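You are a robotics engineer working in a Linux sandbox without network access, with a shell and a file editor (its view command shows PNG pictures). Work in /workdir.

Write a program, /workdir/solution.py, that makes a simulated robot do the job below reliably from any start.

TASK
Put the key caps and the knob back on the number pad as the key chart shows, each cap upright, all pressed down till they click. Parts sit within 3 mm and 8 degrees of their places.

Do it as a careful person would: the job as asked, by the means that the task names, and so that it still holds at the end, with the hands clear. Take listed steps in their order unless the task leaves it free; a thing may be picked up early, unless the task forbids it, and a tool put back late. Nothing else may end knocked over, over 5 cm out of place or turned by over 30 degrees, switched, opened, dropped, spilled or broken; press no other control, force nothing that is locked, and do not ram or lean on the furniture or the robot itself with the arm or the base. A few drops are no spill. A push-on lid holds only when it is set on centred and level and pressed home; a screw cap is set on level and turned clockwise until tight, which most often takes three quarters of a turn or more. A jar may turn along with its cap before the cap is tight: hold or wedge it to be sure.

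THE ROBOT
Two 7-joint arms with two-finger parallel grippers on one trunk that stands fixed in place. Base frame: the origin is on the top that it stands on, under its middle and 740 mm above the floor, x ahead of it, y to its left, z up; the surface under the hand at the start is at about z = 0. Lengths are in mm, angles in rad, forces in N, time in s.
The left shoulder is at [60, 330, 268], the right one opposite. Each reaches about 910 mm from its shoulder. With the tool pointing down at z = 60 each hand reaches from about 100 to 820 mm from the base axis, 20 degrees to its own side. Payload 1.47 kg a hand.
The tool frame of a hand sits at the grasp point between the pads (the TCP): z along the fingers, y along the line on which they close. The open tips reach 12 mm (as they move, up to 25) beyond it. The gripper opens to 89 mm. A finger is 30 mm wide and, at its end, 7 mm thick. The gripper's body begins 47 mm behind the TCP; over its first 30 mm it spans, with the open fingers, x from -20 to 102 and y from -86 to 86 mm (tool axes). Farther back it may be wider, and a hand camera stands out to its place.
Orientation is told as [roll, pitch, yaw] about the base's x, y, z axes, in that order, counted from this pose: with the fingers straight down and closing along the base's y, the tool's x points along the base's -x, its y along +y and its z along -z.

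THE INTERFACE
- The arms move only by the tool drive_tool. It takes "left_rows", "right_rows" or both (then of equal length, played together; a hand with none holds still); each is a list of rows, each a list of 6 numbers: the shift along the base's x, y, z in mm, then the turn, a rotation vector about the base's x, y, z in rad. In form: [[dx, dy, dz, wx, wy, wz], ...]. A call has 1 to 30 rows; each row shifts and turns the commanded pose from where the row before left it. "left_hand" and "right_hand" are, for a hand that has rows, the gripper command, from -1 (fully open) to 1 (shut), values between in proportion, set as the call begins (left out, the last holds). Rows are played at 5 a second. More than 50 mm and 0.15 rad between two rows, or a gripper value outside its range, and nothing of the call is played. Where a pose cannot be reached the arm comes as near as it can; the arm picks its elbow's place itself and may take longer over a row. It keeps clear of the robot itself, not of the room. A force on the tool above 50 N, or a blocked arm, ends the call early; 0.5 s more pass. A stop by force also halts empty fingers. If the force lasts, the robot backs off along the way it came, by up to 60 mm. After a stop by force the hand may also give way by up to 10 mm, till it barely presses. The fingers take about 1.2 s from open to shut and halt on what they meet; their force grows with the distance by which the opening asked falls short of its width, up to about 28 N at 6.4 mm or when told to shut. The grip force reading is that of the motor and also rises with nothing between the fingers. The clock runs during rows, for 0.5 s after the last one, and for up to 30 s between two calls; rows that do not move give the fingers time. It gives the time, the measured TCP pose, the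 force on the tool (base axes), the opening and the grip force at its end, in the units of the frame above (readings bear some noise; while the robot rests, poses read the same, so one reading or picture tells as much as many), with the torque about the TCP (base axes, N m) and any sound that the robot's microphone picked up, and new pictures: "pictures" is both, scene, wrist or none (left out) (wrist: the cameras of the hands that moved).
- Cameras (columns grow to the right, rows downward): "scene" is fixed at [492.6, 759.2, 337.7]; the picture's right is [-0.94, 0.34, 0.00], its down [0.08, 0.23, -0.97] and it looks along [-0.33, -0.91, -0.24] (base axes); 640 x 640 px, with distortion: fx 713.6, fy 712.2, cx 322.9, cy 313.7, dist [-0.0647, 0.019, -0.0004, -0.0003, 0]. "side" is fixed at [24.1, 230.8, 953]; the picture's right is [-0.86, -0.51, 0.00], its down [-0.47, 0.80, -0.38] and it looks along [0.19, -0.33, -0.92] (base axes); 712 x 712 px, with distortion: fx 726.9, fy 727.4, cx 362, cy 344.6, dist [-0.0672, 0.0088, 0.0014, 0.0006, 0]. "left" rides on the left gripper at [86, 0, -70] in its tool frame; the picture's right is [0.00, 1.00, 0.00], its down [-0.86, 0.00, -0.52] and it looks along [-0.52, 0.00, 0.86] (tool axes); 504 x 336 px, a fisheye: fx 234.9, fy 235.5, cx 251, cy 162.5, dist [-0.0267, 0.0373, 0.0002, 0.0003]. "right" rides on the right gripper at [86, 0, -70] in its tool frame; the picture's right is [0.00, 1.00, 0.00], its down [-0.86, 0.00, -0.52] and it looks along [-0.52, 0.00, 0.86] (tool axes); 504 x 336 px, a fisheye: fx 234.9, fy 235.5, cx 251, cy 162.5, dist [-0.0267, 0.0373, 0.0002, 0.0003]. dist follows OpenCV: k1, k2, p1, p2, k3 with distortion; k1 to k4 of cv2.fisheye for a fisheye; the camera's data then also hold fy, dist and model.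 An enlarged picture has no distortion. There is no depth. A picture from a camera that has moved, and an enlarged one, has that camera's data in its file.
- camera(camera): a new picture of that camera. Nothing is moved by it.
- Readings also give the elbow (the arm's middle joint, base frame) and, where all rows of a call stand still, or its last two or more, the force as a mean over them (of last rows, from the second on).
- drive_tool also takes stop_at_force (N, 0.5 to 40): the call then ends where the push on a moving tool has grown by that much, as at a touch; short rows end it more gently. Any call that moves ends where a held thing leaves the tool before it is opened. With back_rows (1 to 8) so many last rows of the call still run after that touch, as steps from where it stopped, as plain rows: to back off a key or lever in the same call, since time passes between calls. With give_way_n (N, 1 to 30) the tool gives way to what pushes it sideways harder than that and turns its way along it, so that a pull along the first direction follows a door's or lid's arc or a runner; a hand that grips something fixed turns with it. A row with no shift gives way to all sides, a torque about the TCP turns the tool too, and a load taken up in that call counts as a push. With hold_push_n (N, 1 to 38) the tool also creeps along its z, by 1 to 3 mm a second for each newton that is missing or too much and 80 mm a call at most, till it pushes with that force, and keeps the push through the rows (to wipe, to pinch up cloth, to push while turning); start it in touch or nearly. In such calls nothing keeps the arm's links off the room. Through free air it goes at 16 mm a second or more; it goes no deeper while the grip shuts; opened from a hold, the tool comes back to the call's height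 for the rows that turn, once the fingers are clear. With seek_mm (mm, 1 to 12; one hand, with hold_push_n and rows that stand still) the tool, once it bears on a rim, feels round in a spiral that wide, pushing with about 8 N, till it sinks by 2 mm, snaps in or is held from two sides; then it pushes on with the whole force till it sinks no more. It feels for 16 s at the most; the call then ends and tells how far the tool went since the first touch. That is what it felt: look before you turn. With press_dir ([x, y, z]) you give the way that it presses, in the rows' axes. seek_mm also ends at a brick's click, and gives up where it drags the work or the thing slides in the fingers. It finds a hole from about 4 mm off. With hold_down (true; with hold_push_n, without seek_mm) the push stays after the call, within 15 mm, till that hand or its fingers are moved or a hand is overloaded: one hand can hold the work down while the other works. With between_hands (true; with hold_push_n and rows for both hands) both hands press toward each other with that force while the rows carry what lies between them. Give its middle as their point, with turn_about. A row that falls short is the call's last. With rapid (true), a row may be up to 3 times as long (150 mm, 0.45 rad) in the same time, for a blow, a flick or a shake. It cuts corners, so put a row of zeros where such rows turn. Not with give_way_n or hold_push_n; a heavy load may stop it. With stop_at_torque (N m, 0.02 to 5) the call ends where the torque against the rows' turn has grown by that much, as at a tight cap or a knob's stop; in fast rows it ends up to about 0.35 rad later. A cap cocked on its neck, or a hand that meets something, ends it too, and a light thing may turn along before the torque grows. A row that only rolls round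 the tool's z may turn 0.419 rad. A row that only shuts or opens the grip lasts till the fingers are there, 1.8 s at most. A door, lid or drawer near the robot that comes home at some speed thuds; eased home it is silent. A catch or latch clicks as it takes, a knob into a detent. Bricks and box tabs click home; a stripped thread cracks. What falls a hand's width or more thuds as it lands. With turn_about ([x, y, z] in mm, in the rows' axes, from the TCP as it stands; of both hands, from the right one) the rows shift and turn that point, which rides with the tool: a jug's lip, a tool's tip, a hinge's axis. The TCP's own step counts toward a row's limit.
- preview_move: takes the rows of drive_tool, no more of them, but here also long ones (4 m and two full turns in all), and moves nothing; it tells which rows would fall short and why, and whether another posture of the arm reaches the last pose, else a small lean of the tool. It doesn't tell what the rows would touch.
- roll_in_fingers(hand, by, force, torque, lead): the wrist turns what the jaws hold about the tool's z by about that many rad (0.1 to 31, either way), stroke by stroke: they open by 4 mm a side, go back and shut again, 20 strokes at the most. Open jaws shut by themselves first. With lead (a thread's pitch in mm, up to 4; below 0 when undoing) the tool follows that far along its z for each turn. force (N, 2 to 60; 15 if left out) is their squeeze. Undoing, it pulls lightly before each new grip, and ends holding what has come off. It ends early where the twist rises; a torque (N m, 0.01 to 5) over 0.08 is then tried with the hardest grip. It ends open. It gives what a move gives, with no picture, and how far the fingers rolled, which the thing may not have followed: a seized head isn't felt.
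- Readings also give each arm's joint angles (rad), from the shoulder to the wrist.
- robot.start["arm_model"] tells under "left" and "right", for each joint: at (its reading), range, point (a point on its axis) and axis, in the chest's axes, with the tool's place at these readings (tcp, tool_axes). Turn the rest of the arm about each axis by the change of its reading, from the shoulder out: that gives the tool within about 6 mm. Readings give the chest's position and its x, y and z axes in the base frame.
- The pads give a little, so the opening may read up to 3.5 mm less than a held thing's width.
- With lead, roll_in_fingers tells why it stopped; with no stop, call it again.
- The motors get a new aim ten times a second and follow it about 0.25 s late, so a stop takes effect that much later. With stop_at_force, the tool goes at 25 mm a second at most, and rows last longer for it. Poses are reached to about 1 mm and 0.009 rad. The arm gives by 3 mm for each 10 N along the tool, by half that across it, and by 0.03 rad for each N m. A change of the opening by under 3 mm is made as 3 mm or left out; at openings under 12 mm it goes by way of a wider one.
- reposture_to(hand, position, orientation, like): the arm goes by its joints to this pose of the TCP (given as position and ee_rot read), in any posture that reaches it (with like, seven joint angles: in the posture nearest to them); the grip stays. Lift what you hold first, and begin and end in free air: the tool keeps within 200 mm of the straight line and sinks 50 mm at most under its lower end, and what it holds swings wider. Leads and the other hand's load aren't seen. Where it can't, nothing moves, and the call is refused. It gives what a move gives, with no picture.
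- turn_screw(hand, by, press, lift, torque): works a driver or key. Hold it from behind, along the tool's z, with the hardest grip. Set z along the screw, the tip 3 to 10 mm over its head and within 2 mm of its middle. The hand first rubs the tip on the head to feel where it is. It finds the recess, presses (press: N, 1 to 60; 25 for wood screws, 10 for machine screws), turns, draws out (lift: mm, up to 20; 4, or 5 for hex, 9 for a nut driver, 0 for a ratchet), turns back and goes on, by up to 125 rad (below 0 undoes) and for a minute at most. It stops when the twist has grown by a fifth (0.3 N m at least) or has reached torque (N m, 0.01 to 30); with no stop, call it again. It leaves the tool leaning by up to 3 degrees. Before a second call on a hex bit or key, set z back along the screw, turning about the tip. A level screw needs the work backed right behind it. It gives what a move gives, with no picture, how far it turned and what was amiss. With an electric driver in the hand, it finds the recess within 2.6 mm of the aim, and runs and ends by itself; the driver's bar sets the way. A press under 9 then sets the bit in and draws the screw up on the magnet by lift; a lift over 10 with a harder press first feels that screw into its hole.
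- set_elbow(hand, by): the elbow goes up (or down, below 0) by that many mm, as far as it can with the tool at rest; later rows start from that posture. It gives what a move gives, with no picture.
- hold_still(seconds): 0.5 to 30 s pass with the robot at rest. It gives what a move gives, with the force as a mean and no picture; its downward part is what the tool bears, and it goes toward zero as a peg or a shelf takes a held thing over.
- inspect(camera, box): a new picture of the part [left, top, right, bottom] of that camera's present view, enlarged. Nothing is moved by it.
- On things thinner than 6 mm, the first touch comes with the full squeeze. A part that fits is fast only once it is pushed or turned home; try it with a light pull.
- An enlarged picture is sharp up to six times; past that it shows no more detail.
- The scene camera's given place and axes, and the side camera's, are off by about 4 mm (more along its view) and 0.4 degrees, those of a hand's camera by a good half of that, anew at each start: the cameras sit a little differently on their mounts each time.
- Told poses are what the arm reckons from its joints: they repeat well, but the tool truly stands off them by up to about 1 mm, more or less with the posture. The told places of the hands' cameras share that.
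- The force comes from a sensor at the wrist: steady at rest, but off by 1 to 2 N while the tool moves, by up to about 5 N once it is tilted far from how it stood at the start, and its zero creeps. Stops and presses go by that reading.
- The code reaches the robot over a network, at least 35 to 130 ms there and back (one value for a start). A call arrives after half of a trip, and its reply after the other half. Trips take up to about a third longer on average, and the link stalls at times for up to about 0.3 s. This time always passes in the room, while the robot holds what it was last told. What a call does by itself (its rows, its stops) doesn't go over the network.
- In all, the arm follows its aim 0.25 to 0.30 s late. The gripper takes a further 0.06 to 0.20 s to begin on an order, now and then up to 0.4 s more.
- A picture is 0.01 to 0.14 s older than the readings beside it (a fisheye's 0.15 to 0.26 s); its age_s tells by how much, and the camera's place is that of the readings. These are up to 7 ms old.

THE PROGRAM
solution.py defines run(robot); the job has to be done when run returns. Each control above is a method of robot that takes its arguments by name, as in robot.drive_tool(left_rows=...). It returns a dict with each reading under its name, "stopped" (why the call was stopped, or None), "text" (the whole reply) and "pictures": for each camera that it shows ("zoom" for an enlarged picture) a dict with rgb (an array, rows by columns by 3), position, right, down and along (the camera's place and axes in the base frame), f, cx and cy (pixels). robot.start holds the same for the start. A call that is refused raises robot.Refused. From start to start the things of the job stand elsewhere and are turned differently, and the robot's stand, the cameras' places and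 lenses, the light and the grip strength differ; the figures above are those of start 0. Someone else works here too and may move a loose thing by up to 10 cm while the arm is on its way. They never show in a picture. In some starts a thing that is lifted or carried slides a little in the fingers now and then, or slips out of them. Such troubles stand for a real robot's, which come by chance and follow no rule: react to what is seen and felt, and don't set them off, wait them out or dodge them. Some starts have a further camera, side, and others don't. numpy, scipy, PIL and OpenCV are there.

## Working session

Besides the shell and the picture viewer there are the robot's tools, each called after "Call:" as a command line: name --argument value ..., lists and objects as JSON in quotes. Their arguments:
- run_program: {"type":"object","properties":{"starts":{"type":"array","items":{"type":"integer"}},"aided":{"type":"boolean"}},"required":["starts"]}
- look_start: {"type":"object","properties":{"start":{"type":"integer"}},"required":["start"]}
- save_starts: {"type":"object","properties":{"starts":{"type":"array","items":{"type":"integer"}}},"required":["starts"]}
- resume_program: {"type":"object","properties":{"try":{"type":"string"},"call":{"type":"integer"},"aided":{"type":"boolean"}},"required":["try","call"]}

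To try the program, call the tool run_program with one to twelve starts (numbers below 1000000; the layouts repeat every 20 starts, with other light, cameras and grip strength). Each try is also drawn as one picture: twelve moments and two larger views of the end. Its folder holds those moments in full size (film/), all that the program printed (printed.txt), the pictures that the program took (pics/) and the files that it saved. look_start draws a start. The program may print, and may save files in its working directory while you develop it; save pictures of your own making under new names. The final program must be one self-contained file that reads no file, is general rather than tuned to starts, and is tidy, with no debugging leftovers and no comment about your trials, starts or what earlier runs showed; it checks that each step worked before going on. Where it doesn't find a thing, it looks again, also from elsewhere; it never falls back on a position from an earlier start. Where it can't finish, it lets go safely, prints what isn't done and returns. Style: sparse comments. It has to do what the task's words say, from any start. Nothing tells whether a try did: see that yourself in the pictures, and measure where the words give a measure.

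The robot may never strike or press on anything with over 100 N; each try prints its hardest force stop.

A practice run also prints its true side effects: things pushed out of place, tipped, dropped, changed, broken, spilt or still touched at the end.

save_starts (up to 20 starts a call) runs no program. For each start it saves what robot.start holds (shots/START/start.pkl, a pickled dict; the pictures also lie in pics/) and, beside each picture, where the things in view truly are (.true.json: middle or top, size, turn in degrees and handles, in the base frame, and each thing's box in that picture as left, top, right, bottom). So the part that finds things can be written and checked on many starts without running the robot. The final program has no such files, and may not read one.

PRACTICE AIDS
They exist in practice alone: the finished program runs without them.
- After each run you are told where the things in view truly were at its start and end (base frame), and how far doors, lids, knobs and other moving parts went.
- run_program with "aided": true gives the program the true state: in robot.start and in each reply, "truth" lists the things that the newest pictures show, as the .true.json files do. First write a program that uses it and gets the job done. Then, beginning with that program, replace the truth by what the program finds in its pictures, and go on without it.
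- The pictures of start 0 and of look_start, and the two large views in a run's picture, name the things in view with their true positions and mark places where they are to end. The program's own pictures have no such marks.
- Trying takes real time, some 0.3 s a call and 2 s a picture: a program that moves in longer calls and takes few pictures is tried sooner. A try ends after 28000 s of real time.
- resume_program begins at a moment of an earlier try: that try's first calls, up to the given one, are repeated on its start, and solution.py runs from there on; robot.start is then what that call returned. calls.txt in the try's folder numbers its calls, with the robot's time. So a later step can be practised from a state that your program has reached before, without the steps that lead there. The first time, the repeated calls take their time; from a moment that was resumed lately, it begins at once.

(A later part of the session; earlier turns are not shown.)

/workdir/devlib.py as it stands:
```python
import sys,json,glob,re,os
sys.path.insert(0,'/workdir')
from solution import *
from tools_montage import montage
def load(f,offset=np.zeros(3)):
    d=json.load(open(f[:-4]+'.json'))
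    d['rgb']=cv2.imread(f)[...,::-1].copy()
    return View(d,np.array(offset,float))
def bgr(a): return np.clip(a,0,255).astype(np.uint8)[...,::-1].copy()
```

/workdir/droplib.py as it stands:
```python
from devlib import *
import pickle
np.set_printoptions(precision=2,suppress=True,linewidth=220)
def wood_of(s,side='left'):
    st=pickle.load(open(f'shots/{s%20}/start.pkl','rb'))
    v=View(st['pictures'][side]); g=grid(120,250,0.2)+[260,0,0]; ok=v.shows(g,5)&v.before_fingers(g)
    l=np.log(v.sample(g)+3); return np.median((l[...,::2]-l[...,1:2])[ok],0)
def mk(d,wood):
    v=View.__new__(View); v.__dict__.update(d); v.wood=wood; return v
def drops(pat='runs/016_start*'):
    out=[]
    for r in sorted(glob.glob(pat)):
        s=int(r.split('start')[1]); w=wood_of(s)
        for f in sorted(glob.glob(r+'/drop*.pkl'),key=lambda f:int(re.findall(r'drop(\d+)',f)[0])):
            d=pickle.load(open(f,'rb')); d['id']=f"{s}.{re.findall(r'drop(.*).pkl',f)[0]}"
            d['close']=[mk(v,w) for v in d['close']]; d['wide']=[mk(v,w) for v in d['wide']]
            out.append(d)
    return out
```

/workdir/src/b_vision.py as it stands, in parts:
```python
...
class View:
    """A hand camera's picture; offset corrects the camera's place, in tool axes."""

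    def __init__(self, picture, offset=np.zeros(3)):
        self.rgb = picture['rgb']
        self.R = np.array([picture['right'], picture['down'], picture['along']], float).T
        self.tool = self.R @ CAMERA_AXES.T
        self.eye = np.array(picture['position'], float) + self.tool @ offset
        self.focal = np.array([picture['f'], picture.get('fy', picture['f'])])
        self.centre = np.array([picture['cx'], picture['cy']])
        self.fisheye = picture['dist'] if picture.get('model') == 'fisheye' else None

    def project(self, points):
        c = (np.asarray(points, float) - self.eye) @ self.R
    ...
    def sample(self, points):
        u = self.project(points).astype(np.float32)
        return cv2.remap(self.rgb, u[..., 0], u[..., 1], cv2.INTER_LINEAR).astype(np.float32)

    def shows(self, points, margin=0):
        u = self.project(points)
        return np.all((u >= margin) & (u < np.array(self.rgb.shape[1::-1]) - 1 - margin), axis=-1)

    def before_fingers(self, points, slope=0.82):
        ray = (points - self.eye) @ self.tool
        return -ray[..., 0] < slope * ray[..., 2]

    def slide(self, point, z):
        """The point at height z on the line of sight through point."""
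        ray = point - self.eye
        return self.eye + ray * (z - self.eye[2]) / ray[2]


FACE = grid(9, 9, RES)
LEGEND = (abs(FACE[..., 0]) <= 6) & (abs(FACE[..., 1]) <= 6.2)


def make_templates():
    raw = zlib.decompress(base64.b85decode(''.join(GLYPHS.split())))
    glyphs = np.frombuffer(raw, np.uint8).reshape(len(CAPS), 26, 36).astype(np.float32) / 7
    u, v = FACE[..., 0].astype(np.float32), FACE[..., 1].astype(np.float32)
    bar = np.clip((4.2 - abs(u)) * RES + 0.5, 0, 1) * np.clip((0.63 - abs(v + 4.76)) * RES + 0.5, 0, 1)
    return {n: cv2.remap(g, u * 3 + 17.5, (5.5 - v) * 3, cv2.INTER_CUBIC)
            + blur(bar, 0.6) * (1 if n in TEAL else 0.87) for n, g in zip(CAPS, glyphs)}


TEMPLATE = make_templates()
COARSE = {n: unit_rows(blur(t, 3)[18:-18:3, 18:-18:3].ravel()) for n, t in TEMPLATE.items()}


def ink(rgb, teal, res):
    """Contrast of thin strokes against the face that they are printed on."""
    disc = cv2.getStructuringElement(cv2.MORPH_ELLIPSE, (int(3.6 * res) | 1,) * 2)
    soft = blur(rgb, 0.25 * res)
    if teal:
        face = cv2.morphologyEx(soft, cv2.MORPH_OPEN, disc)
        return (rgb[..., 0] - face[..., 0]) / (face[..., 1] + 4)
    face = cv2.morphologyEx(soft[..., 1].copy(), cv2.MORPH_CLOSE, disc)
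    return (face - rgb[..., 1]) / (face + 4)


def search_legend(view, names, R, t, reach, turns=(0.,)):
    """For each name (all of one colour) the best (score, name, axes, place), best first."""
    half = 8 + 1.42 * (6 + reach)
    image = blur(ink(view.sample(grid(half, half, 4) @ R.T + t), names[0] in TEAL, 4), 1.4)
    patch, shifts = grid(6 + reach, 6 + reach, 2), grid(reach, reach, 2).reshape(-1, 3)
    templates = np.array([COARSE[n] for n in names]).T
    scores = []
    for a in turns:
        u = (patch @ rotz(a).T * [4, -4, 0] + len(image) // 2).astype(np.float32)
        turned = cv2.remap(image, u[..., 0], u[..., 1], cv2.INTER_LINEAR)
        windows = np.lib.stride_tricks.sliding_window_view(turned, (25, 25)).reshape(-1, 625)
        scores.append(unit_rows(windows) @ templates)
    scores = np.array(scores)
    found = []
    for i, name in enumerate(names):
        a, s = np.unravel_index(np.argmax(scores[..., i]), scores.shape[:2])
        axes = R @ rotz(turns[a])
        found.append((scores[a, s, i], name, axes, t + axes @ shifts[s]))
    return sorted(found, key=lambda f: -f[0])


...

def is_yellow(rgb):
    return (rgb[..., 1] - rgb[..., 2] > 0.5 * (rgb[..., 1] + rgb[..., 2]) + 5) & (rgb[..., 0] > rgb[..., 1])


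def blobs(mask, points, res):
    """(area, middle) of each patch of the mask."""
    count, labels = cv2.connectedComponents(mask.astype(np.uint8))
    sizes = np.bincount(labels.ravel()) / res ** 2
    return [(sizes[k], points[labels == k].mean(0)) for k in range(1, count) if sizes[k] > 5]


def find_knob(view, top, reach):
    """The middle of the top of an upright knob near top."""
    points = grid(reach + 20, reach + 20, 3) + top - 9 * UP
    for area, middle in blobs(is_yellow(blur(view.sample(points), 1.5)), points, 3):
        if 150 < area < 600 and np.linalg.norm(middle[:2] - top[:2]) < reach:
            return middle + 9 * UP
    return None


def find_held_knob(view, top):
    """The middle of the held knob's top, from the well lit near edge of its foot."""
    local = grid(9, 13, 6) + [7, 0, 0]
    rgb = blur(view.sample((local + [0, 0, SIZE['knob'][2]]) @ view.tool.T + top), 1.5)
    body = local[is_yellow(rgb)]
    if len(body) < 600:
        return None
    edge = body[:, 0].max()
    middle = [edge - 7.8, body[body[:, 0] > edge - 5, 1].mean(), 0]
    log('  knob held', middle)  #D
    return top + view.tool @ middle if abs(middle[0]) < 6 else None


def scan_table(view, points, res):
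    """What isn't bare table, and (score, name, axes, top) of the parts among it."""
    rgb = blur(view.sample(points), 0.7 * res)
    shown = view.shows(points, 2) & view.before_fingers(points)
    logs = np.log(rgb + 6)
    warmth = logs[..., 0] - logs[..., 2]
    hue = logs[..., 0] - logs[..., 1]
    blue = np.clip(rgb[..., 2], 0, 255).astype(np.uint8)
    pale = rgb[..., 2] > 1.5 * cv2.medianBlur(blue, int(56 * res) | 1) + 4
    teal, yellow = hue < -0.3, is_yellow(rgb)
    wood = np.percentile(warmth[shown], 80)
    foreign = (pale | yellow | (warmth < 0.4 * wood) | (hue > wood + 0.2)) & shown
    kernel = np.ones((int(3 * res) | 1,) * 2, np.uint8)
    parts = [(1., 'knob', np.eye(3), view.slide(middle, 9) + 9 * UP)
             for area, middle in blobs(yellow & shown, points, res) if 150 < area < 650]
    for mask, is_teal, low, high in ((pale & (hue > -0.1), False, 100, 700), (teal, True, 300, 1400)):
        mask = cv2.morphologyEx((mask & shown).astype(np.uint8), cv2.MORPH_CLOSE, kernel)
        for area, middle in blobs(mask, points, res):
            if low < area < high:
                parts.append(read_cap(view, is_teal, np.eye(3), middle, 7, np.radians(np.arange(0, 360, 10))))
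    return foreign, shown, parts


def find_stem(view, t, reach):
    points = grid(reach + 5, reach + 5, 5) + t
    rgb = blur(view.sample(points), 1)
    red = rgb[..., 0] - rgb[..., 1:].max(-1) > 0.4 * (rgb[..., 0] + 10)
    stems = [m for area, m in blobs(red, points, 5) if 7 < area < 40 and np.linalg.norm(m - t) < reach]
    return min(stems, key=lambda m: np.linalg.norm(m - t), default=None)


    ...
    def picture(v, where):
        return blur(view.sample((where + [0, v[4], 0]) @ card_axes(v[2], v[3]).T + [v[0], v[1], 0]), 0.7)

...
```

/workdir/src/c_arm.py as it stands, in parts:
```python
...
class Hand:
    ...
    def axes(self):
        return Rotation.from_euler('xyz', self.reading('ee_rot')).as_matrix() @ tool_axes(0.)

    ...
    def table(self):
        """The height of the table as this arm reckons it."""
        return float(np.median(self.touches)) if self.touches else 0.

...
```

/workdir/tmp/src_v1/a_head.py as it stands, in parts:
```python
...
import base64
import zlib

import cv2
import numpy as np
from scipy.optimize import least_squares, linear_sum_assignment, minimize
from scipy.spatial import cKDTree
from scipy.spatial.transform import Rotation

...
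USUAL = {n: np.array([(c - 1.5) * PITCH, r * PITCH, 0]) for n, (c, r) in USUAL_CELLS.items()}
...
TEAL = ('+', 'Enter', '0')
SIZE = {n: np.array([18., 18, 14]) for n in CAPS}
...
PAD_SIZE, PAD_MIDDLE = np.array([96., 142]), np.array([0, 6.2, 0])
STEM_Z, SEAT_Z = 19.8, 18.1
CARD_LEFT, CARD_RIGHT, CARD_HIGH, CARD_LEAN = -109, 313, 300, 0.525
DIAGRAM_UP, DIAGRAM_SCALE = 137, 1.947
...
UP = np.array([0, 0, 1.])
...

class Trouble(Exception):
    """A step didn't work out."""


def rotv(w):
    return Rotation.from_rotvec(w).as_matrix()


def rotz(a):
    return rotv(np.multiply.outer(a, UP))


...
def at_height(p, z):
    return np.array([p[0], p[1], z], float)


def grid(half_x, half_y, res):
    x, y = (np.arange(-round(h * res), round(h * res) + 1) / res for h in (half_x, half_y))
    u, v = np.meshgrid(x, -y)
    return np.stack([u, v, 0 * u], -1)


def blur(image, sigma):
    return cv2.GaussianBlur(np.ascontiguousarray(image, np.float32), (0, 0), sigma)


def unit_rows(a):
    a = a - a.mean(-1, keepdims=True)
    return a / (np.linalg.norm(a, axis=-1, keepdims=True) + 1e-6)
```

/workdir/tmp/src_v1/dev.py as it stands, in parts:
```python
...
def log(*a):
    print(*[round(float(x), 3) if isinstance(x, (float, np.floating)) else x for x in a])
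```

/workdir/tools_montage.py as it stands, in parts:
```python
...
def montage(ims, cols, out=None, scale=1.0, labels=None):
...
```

View /workdir/tmp/m.png

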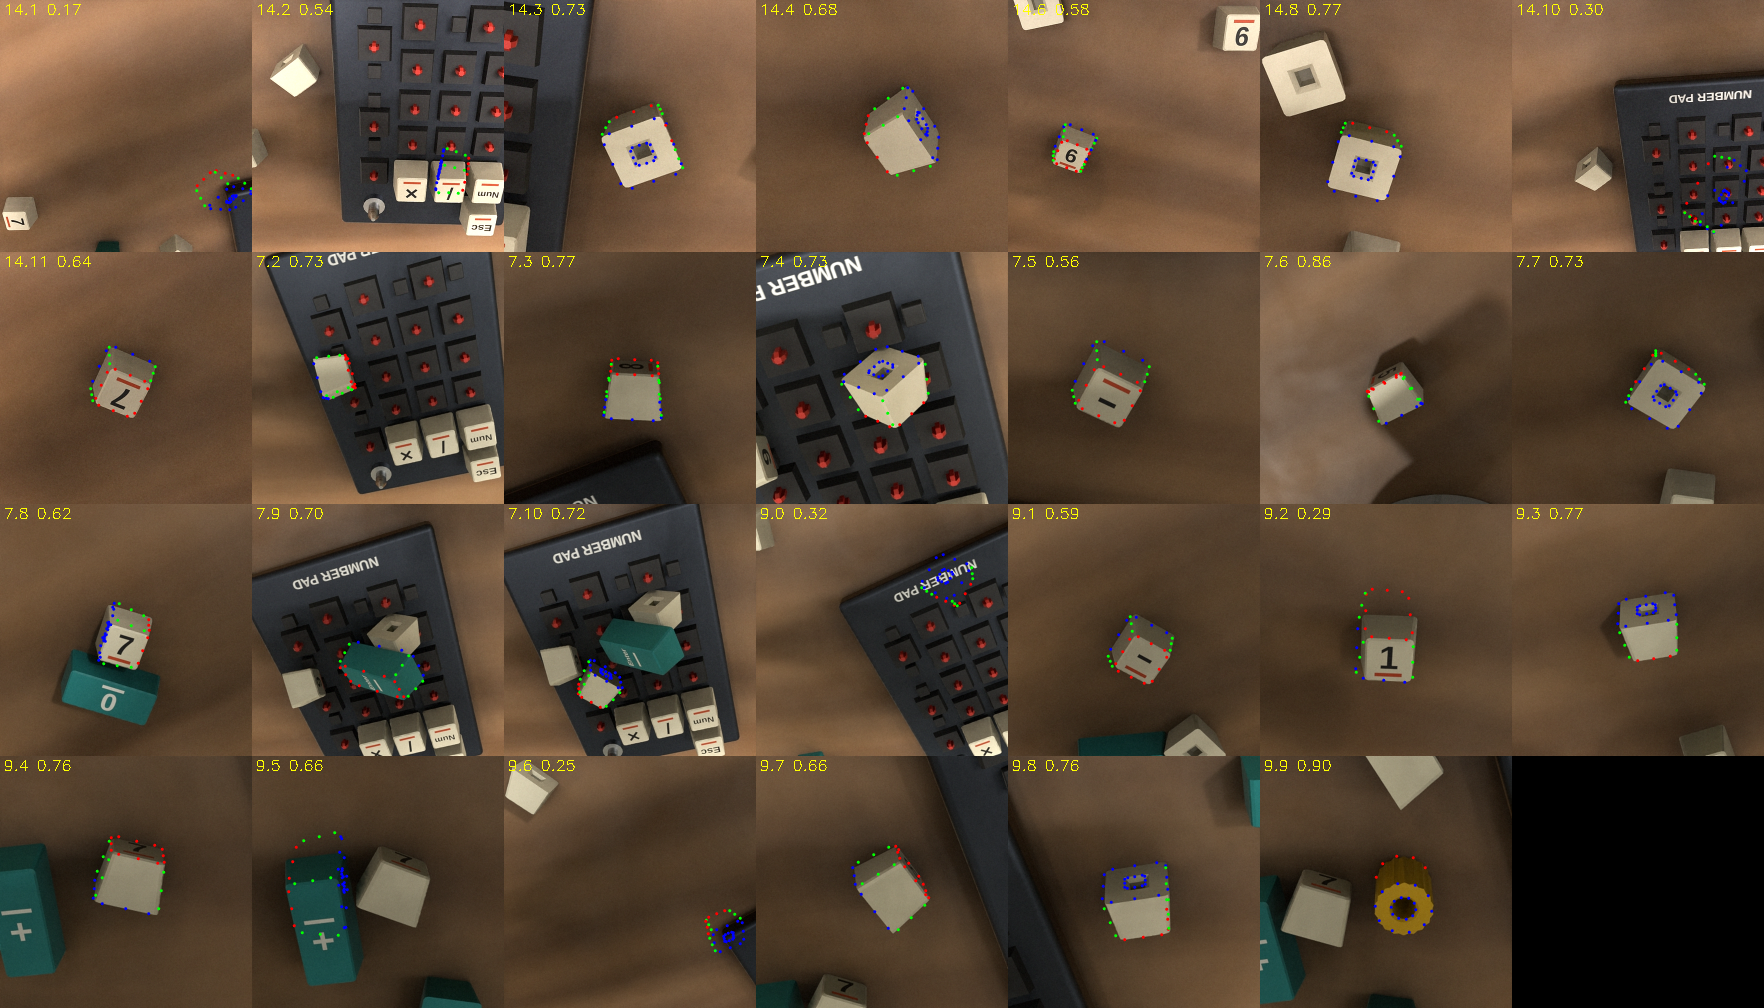

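```bash
cd /workdir && python3 - <<'E'
from droplib import *
D=drops()
ims=[]
for d in D:
    if d['id'] in ('14.2','9.0','14.4'):
        pad=d['pad']; R=rotz(pad[3])
        for lab,c,h in (('text',[0,-58,0],(25,5)),('housing',[-9.6,0,0],(8.5,8.5)),('stab',[28.8,-16.5,0],(4,4)),('shaft',[28.8,60.6,0],(7,7))):
            out=[]
            for z in np.arange(6,30,1.):
                P=(grid(*h,4)+c)@R.T+at_height(pad,z)
                S=[np.log(v.sample(P).mean(-1)+5) for v in d['wide']]
                S=[np.hypot(*np.gradient(blur(s,1.2))) for s in S]
                if lab=='housing':
                    m=np.abs(grid(*h,4)).max(-1)>5; S=[s[m] for s in S]
                S=np.array([unit_rows(s.ravel()) for s in S]); out.append(((S@S.T).sum()-4)/12)
            print(d['id'],lab,6+np.argmax(out),np.array(out)[2:])
        P=(grid(56,80,5)+PAD_MIDDLE)@R.T+at_height(pad,12)
        if d['id']=='14.2': ims+= [bgr(v.sample(P)*1.5) for v in d['wide'][:3]]
montage(ims,3,'tmp/m.png',0.8,None)
E
```

```text
14.2 text 14 [-0.01  0.03  0.07  0.17  0.28  0.39  0.49  0.46  0.34  0.28  0.17  0.08  0.03 -0.    0.    0.05  0.11  0.17  0.2   0.16  0.15  0.16]
14.2 housing 22 [-0.03 -0.04  0.01  0.04  0.04  0.06  0.04  0.01 -0.05 -0.02  0.06  0.06  0.05 -0.03  0.08 -0.02 -0.02  0.02  0.02  0.02 -0.02  0.01]
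14.2 stab 21 [ 0.23  0.2   0.13  0.02 -0.06 -0.08 -0.05 -0.01  0.    0.09  0.18  0.25  0.45  0.5   0.36  0.14  0.11  0.12  0.03 -0.02 -0.03 -0.04]
14.2 shaft 18 [0.04 0.05 0.04 0.07 0.09 0.09 0.09 0.11 0.11 0.2  0.26 0.14 0.05 0.01 0.04 0.07 0.1  0.11 0.12 0.13 0.13 0.14]
14.4 text 14 [ 0.01  0.05  0.11  0.21  0.33  0.39  0.52  0.42  0.23  0.17  0.09  0.01 -0.   -0.03  0.03  0.1   0.16  0.21  0.17  0.2   0.19  0.2 ]
14.4 housing 18 [-0.04 -0.02  0.01  0.04  0.09  0.11  0.06  0.01 -0.05  0.03  0.12  0.11  0.02  0.01  0.04 -0.06  0.01  0.08  0.1   0.05 -0.01  0.05]
14.4 stab 20 [ 0.21  0.14  0.06 -0.05 -0.07 -0.07 -0.05 -0.    0.1   0.18  0.25  0.28  0.51  0.47  0.2   0.08  0.08  0.06  0.03  0.03 -0.   -0.03]
14.4 shaft 18 [0.04 0.04 0.04 0.08 0.07 0.07 0.08 0.12 0.18 0.31 0.37 0.2  0.04 0.03 0.06 0.1  0.15 0.17 0.15 0.13 0.13 0.13]
9.0 text 16 [-0.07 -0.02  0.01  0.04  0.13  0.22  0.35  0.54  0.55  0.42  0.24  0.1   0.05  0.05  0.07  0.03  0.03  0.02  0.02 -0.01 -0.02 -0.08]
9.0 housing 24 [ 0.02  0.04  0.04  0.03 -0.01 -0.03 -0.05 -0.09 -0.11 -0.11 -0.05  0.02  0.04  0.03  0.04  0.17  0.18  0.09 -0.05 -0.14 -0.09 -0.03]
9.0 stab 19 [ 0.15  0.18  0.11  0.07 -0.   -0.02 -0.01 -0.01 -0.01  0.11  0.28  0.33  0.28  0.13  0.26  0.24  0.02 -0.07 -0.06 -0.07 -0.02  0.1 ]
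9.0 shaft 18 [0.04 0.05 0.05 0.07 0.07 0.07 0.08 0.08 0.11 0.16 0.27 0.27 0.15 0.05 0.04 0.07 0.11 0.14 0.14 0.13 0.11 0.12]
```

View /workdir/tmp/m.png

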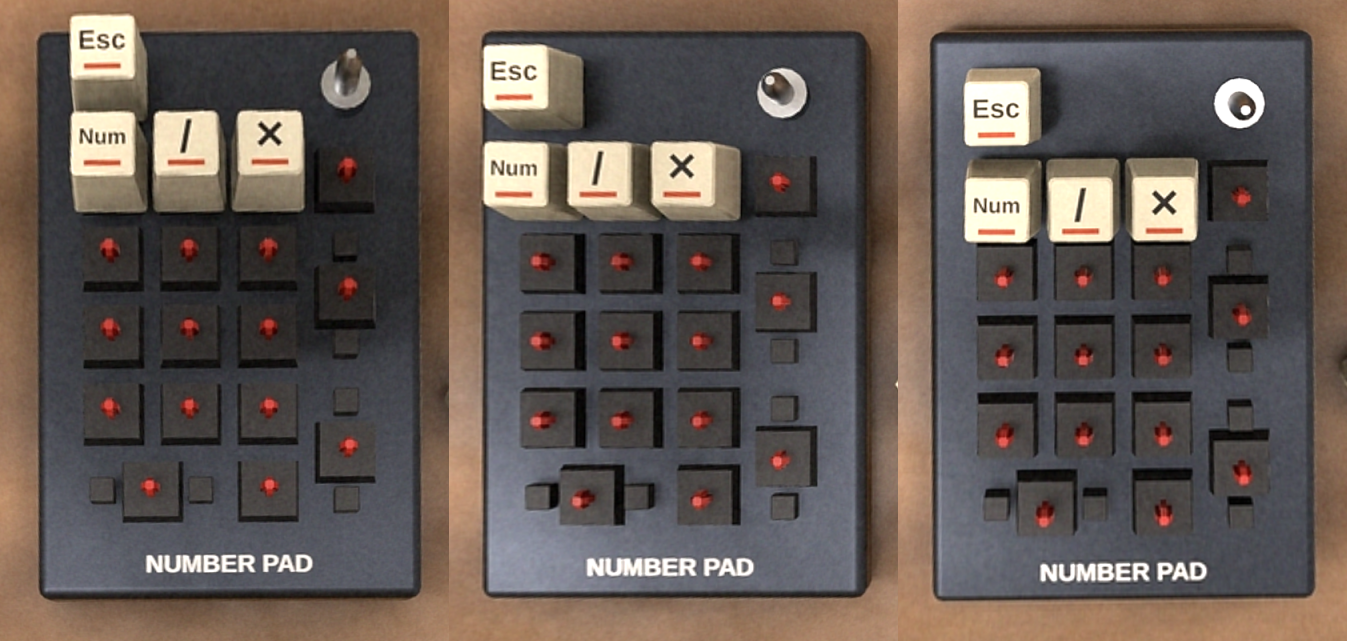

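```bash
cd /workdir && cp -r src src_v1 && python3 - <<'E'
import re
def sub(path, old, new, count=1):
    s=open(path).read()
    assert old in s, (path, old[:60])
    open(path,'w').write(s.replace(old,new,count))
A='src/a_head.py'; B='src/b_vision.py'; C='src/c_arm.py'
sub(A,"import zlib\n","import zlib\nfrom collections import Counter, namedtuple\n")
sub(A,"from scipy.spatial import cKDTree\n","")
sub(A,"STEM_Z, SEAT_Z = 19.8, 18.1\n","COLOUR = {n: 'yellow' if n == 'knob' else 'teal' if n in TEAL else 'cream' for n in USUAL}\nTAPER = 1.7\nPLATE_Z, HOUSING_Z, SEAT_Z, STEM_Z, STEM_TIP_Z, SHAFT_TIP_Z = 14, 17, 18.1, 19.8, 22.1, 29\n")
sub(A,'''class Trouble(Exception):''','''# A part's pose; read says that its lettering was seen, so that the axes are its own.
Part = namedtuple('Part', 'axes middle read')


class Trouble(Exception):''')
sub(A,'''def blur(image, sigma):''','''def box_points(middle, half, counts=(2, 2, 2)):
    steps = [np.linspace(m - h, m + h, n) for m, h, n in zip(middle, half, counts)]
    return np.stack(np.meshgrid(*steps), -1).reshape(-1, 3)


def box_distance(points, middle, half):
    d = abs(points - middle) - half
    return np.linalg.norm(np.maximum(d, 0), axis=-1) + np.minimum(d.max(-1), 0)


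def blur(image, sigma):''')
sub(A,'''def unit_rows(a):''','''def look_up(image, pixels, mode=cv2.INTER_LINEAR):
    pixels = pixels.astype(np.float32)
    return cv2.remap(image, pixels[..., 0], pixels[..., 1], mode).astype(np.float32)


def unit_rows(a):''')

sub(B,'''    """A hand camera's picture; offset corrects the camera's place, in tool axes."""

    def __init__(self, picture, offset=np.zeros(3)):
        self.rgb = picture['rgb']
''','''    """A hand camera's picture; offset corrects the camera's place, in tool axes, and wood is the table's tint."""

    def __init__(self, picture, offset=np.zeros(3), wood=np.zeros(2)):
        self.rgb, self.wood = picture['rgb'], wood
''')
sub(B,'''        u = self.project(points).astype(np.float32)
        return cv2.remap(self.rgb, u[..., 0], u[..., 1], cv2.INTER_LINEAR).astype(np.float32)
''','''        return look_up(self.rgb, self.project(points))
''')
sub(B,'''        return self.eye + ray * (z - self.eye[2]) / ray[2]

''','''        return self.eye + ray * (z - self.eye[2]) / ray[2]

    def tints(self, rgb):
        """The logarithms of red and of blue over green, less those of the table."""
        logs = np.log(rgb + 3)
        return np.moveaxis(logs[..., ::2] - logs[..., 1:2] - self.wood, -1, 0)

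    def colours(self, rgb, ground=255):
        """Where rgb has each of the parts' colours; ground is the blue of the background."""
        red, blue = self.tints(rgb)
        return {'teal': red < -0.55, 'yellow': (blue < -0.5) & (red > -0.35),
                'cream': (rgb[..., 2] > 1.5 * ground + 4) & (red > -0.45) & (blue > -0.2)}


def table_tint(view):
    points = grid(140, 300, 0.2) + [250, 0, 0]
    return np.median(view.tints(view.sample(points))[:, view.shows(points, 5) & view.before_fingers(points)], axis=1)


def find_wall(view):
    """The y at which the table ends on the robot's right."""
    points = grid(80, 140, 0.5) + [380, -610, 0]
    red, blue = view.tints(view.sample(points))
    return points[np.argmax(np.r_[np.median(red - blue, axis=1)[:-1] < -0.2, True]), 0, 1]

''')
s=open(B).read()
a=s.index("def ink("); b=s.index("def search_legend")
s=s[:a]+'''def ink(rgb, teal, res):
    """Contrast of thin strokes against the face that they are printed on."""
    disc = cv2.getStructuringElement(cv2.MORPH_ELLIPSE, (int(3.6 * res) | 1,) * 2)
    grey = rgb @ np.float32([0.35, 0.55, 0.1]) if teal else rgb[..., 1]
    face = cv2.morphologyEx(blur(grey, 0.25 * res), cv2.MORPH_OPEN if teal else cv2.MORPH_CLOSE, disc)
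    return (grey - face if teal else face - grey) / (face + 4)


'''+s[b:]
s=s.replace('''        u = (patch @ rotz(a).T * [4, -4, 0] + len(image) // 2).astype(np.float32)
        turned = cv2.remap(image, u[..., 0], u[..., 1], cv2.INTER_LINEAR)
''','''        turned = look_up(image, patch @ rotz(a).T * [4, -4, 0] + len(image) // 2)
''')
a=s.index("def is_yellow("); b=s.index("def blobs")
s=s[:a]+s[b:]
s=s.replace("blobs(is_yellow(blur(view.sample(points), 1.5)), points, 3)","blobs(view.colours(blur(view.sample(points), 1.5))['yellow'], points, 3)")
s=s.replace("body = local[is_yellow(rgb)]","body = local[view.colours(rgb)['yellow']]")
a=s.index("def scan_table("); b=s.index("def find_stem")
s=s[:a]+'''def scan_table(view, points, shown):
    """Which of the points, 1 mm apart, aren't bare table, and the (colour, place) of what may be parts."""
    rgb = blur(view.sample(points), 0.7)
    masks = view.colours(rgb, cv2.medianBlur(rgb[..., 2].astype(np.uint8), 57))
    red, blue = view.tints(rgb)
    foreign = np.any([red - blue < -0.32, red > 0.35, *masks.values()], axis=0)
    seeds = []
    for colour, size in (('cream', 11), ('teal', 19), ('yellow', 13)):
        mask = cv2.morphologyEx((masks[colour] & shown).astype(np.uint8), cv2.MORPH_CLOSE, np.ones((3, 3)))
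        labels = cv2.connectedComponents(mask)[1]
        density = blur(mask * (np.bincount(labels.ravel()) < 9 * size ** 2)[labels], 0.35 * size)
        while density.max() > 0.5:
            seeds.append((colour, points.reshape(-1, 3)[np.argmax(density)]))
            density[np.linalg.norm(points - seeds[-1][1], axis=-1) < size] = 0
    return foreign & shown, seeds


def surface_points(name):
    """Points on a part's blank faces and on its edges, each with the normals of the faces that meet there."""
    half = SIZE[name] / 2
    if name == 'knob':
        ring, steps = rotz(np.arange(10) * np.pi / 5)[:, :, 0], (0.5,)
        foot, top, socket, blank = ring * half, ring * half, ring * 3.5, ring * 3.5
    else:
        ring, steps = np.array([[1, 1, 0], [-1, 1, 0], [-1, -1, 0], [1, -1, 0]]), (0.14, 0.5, 0.86)
        foot, top, socket, blank = ring * half, ring * (half - TAPER), ring * 2.9, ring * (half - 3.3)
    foot, top, socket, blank = foot - half * UP, top + half * UP, socket - half * UP, blank + half * UP
    sides = np.cross(np.roll(foot, -1, 0) - foot, top - foot)
    sides /= np.linalg.norm(sides, axis=1, keepdims=True)
    faces, edges = [], []
    for k, side in enumerate(sides):
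        for s in steps:
            a, b, c = (p[k - 1 + len(p) * 0 + 1 - 0] + s * (p[(k + 1) % len(p)] - p[k]) for p in (foot, top, socket))
            faces += [(a + h * (b - a), side, side) for h in (0.14, 0.5, 0.86)]
            faces += [(a + 0.3 * (c - a), -UP, -UP), (blank[k], UP, UP)]
            edges += [(a, side, -UP), (b, side, UP), (c, -UP, -UP)]
            if name != 'knob':
                edges.append((foot[k] + s * (top[k] - foot[k]), side, sides[k - 1]))
    return np.array(faces + edges), len(faces)


def fit_shape(views, name, middle, reach, height_at, count=3000):
    """The (score, axes, middle) of a part that lies any way up within reach, by breeding random poses."""
    points, blanks = surface_points(name)
    rng, evidence = np.random.default_rng(0), []
    for view in views:
        res = view.focal[0] / np.linalg.norm(view.eye - middle)
        rgb = blur(view.rgb, 0.25 * res)
        slope = np.hypot(*np.gradient(np.log(rgb.mean(-1) + 6))) * res
        edge = slope ** 2 / (slope ** 2 + 0.15 ** 2)
        match = view.colours(rgb, np.percentile(rgb[..., 2], 30))[COLOUR[name]]
        evidence.append((view, res, match * (1 if name == 'knob' else 1 - edge), edge))
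    t = middle + rng.uniform(-1, 1, (count // 10, 200, 3)) * reach
    score = sum(look_up(blur(face, 3 * res), view.project(t)) for view, res, face, _ in evidence)
    t = t.reshape(-1, 3)[np.argsort(-score * (t[..., 2] > height_at(t) + 3), axis=None)[:count]]
    R, quarters = rotv(rng.normal(size=(count, 3)) * 9), Rotation.create_group('O').as_matrix()
    for sigma in np.geomspace(2.2, 0.3, 14):
        p, *normals = (points[:, i] @ R.transpose(0, 2, 1) for i in range(3))
        p += t[:, None]
        sums = np.full((2, count, len(points)), 1e-6)
        for view, res, face, edge in evidence:
            ray = (view.eye - t)[..., None] / np.linalg.norm(view.eye - middle)
            # Faces that look up are the well lit ones.
            weight = np.maximum(*(np.clip(4 * (n @ ray)[..., 0], 0, 1) * (0.2 + n[..., 2].clip(0)) for n in normals))
            u = view.project(p)
            sums[0] += weight * np.c_[look_up(blur(face, sigma * res), u[:, :blanks]),
                                      look_up(blur(edge, sigma * res), u[:, blanks:])]
            sums[1] += weight
        on_faces, on_edges = (np.divide(*part.sum(2)) for part in np.split(sums, [blanks], 2))
        gaps = p[..., 2] - height_at(p)
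        score = np.sqrt(on_faces * on_edges) - 0.1 * (-1.5 - gaps).clip(0).mean(1) - 0.02 * (gaps.min(1) - 3).clip(0)
        order = np.argsort(-score)
        best = score[order[0]], R[order[0]], t[order[0]]
        parents, size = order[(rng.random(count) ** 3 * count / 8).astype(int)], 1.4 * sigma * rng.random((count, 1))
        t = t[parents] + rng.normal(size=(count, 3)) * size
        R = rotv(rng.normal(size=(count, 3)) * size / 8) @ R[parents]
        R[::3] = R[::3] @ quarters[rng.integers(len(quarters), size=len(R[::3]))]
    return best


'''.replace("p[k - 1 + len(p) * 0 + 1 - 0]","p[k]")+s[b:]
open(B,'w').write(s)
E
sed -n '/^class Hand/,$p' src/c_arm.py | head -3
```

```text
class Hand:
    """Moves, touches and pictures of one arm."""
```

```bash
cd /workdir && ls && wc -l src/* src_v1/* && cat src/a_head.py
```

```text
base_explore.py
brief.sh
build.py
build1.sh
devlib.py
droplib.py
drops.py
exp1.py
exp2.py
exp3.py
exp4.py
exp5.py
exp6.py
exp_common.py
lib1.py
lib1g.py
mont.py
pics
runs
shots
show.py
solution.py
src
src_v1
start0
tmp
tools_montage.py
   107 src/a_head.py
   345 src/b_vision.py
   218 src/c_arm.py
   595 src/d_job.py
     5 src/dev.py
    86 src_v1/a_head.py
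   274 src_v1/b_vision.py
   218 src_v1/c_arm.py
   595 src_v1/d_job.py
     5 src_v1/dev.py
  2448 total
"""Puts the key caps and the knob back on the number pad. Lengths are in mm, angles in rad."""
import base64
import zlib
from collections import Counter, namedtuple

import cv2
import numpy as np
from scipy.optimize import least_squares, linear_sum_assignment, minimize
from scipy.spatial.transform import Rotation

# A cap's or the pad's own axes: x to the right of the lettering, y toward its top.
PITCH = 19.2
USUAL_CELLS = {
    'Esc': (0, 3.156), 'Num': (0, 2), '/': (1, 2), 'x': (2, 2), '-': (3, 2),
    '7': (0, 1), '8': (1, 1), '9': (2, 1), '4': (0, 0), '5': (1, 0), '6': (2, 0),
    '1': (0, -1), '2': (1, -1), '3': (2, -1), 'Del': (2, -2),
    '+': (3, 0.5), 'Enter': (3, -1.5), '0': (0.5, -2), 'knob': (3, 3.156)}
USUAL = {n: np.array([(c - 1.5) * PITCH, r * PITCH, 0]) for n, (c, r) in USUAL_CELLS.items()}
CAPS = [n for n in USUAL if n != 'knob']
TEAL = ('+', 'Enter', '0')
SIZE = {n: np.array([18., 18, 14]) for n in CAPS}
SIZE.update({'+': np.array([18, 37.2, 14]), 'Enter': np.array([18, 37.2, 14]),
             '0': np.array([37.2, 18, 14]), 'knob': np.array([16., 16, 18])})
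PAD_SIZE, PAD_MIDDLE = np.array([96., 142]), np.array([0, 6.2, 0])
COLOUR = {n: 'yellow' if n == 'knob' else 'teal' if n in TEAL else 'cream' for n in USUAL}
TAPER = 1.7
PLATE_Z, HOUSING_Z, SEAT_Z, STEM_Z, STEM_TIP_Z, SHAFT_TIP_Z = 14, 17, 18.1, 19.8, 22.1, 29
CARD_LEFT, CARD_RIGHT, CARD_HIGH, CARD_LEAN = -109, 313, 300, 0.525
DIAGRAM_UP, DIAGRAM_SCALE = 137, 1.947

# The lettering of CAPS: 26 x 36 pixels each, 3 pixels a mm, 8 grey levels.
GLYPHS = """
@@GLYPHS@@
"""

CAMERA_AT = np.array([86., 0, -70])
CAMERA_AXES = np.array([[0, 1, 0], [-0.8548, 0, -0.519], [-0.519, 0, 0.8548]]).T
UP = np.array([0, 0, 1.])
RES = 6


# A part's pose; read says that its lettering was seen, so that the axes are its own.
Part = namedtuple('Part', 'axes middle read')


class Trouble(Exception):
    """A step didn't work out."""


def rotv(w):
    return Rotation.from_rotvec(w).as_matrix()


def rotz(a):
    return rotv(np.multiply.outer(a, UP))


def rotvec(R):
    return Rotation.from_matrix(R).as_rotvec()


def heading(R):
    return np.arctan2(R[1, 0], R[0, 0])


def wrap(a):
    return (a + np.pi) % (2 * np.pi) - np.pi


def tool_axes(yaw, pitch=0.):
    return rotz(yaw) @ rotv([0, pitch + np.pi, 0])


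def at_height(p, z):
    return np.array([p[0], p[1], z], float)


def grid(half_x, half_y, res):
    x, y = (np.arange(-round(h * res), round(h * res) + 1) / res for h in (half_x, half_y))
    u, v = np.meshgrid(x, -y)
    return np.stack([u, v, 0 * u], -1)


def box_points(middle, half, counts=(2, 2, 2)):
    steps = [np.linspace(m - h, m + h, n) for m, h, n in zip(middle, half, counts)]
    return np.stack(np.meshgrid(*steps), -1).reshape(-1, 3)


def box_distance(points, middle, half):
    d = abs(points - middle) - half
    return np.linalg.norm(np.maximum(d, 0), axis=-1) + np.minimum(d.max(-1), 0)


def blur(image, sigma):
    return cv2.GaussianBlur(np.ascontiguousarray(image, np.float32), (0, 0), sigma)


def look_up(image, pixels, mode=cv2.INTER_LINEAR):
    pixels = pixels.astype(np.float32)
    return cv2.remap(image, pixels[..., 0], pixels[..., 1], mode).astype(np.float32)


def unit_rows(a):
    a = a - a.mean(-1, keepdims=True)
    return a / (np.linalg.norm(a, axis=-1, keepdims=True) + 1e-6)
```

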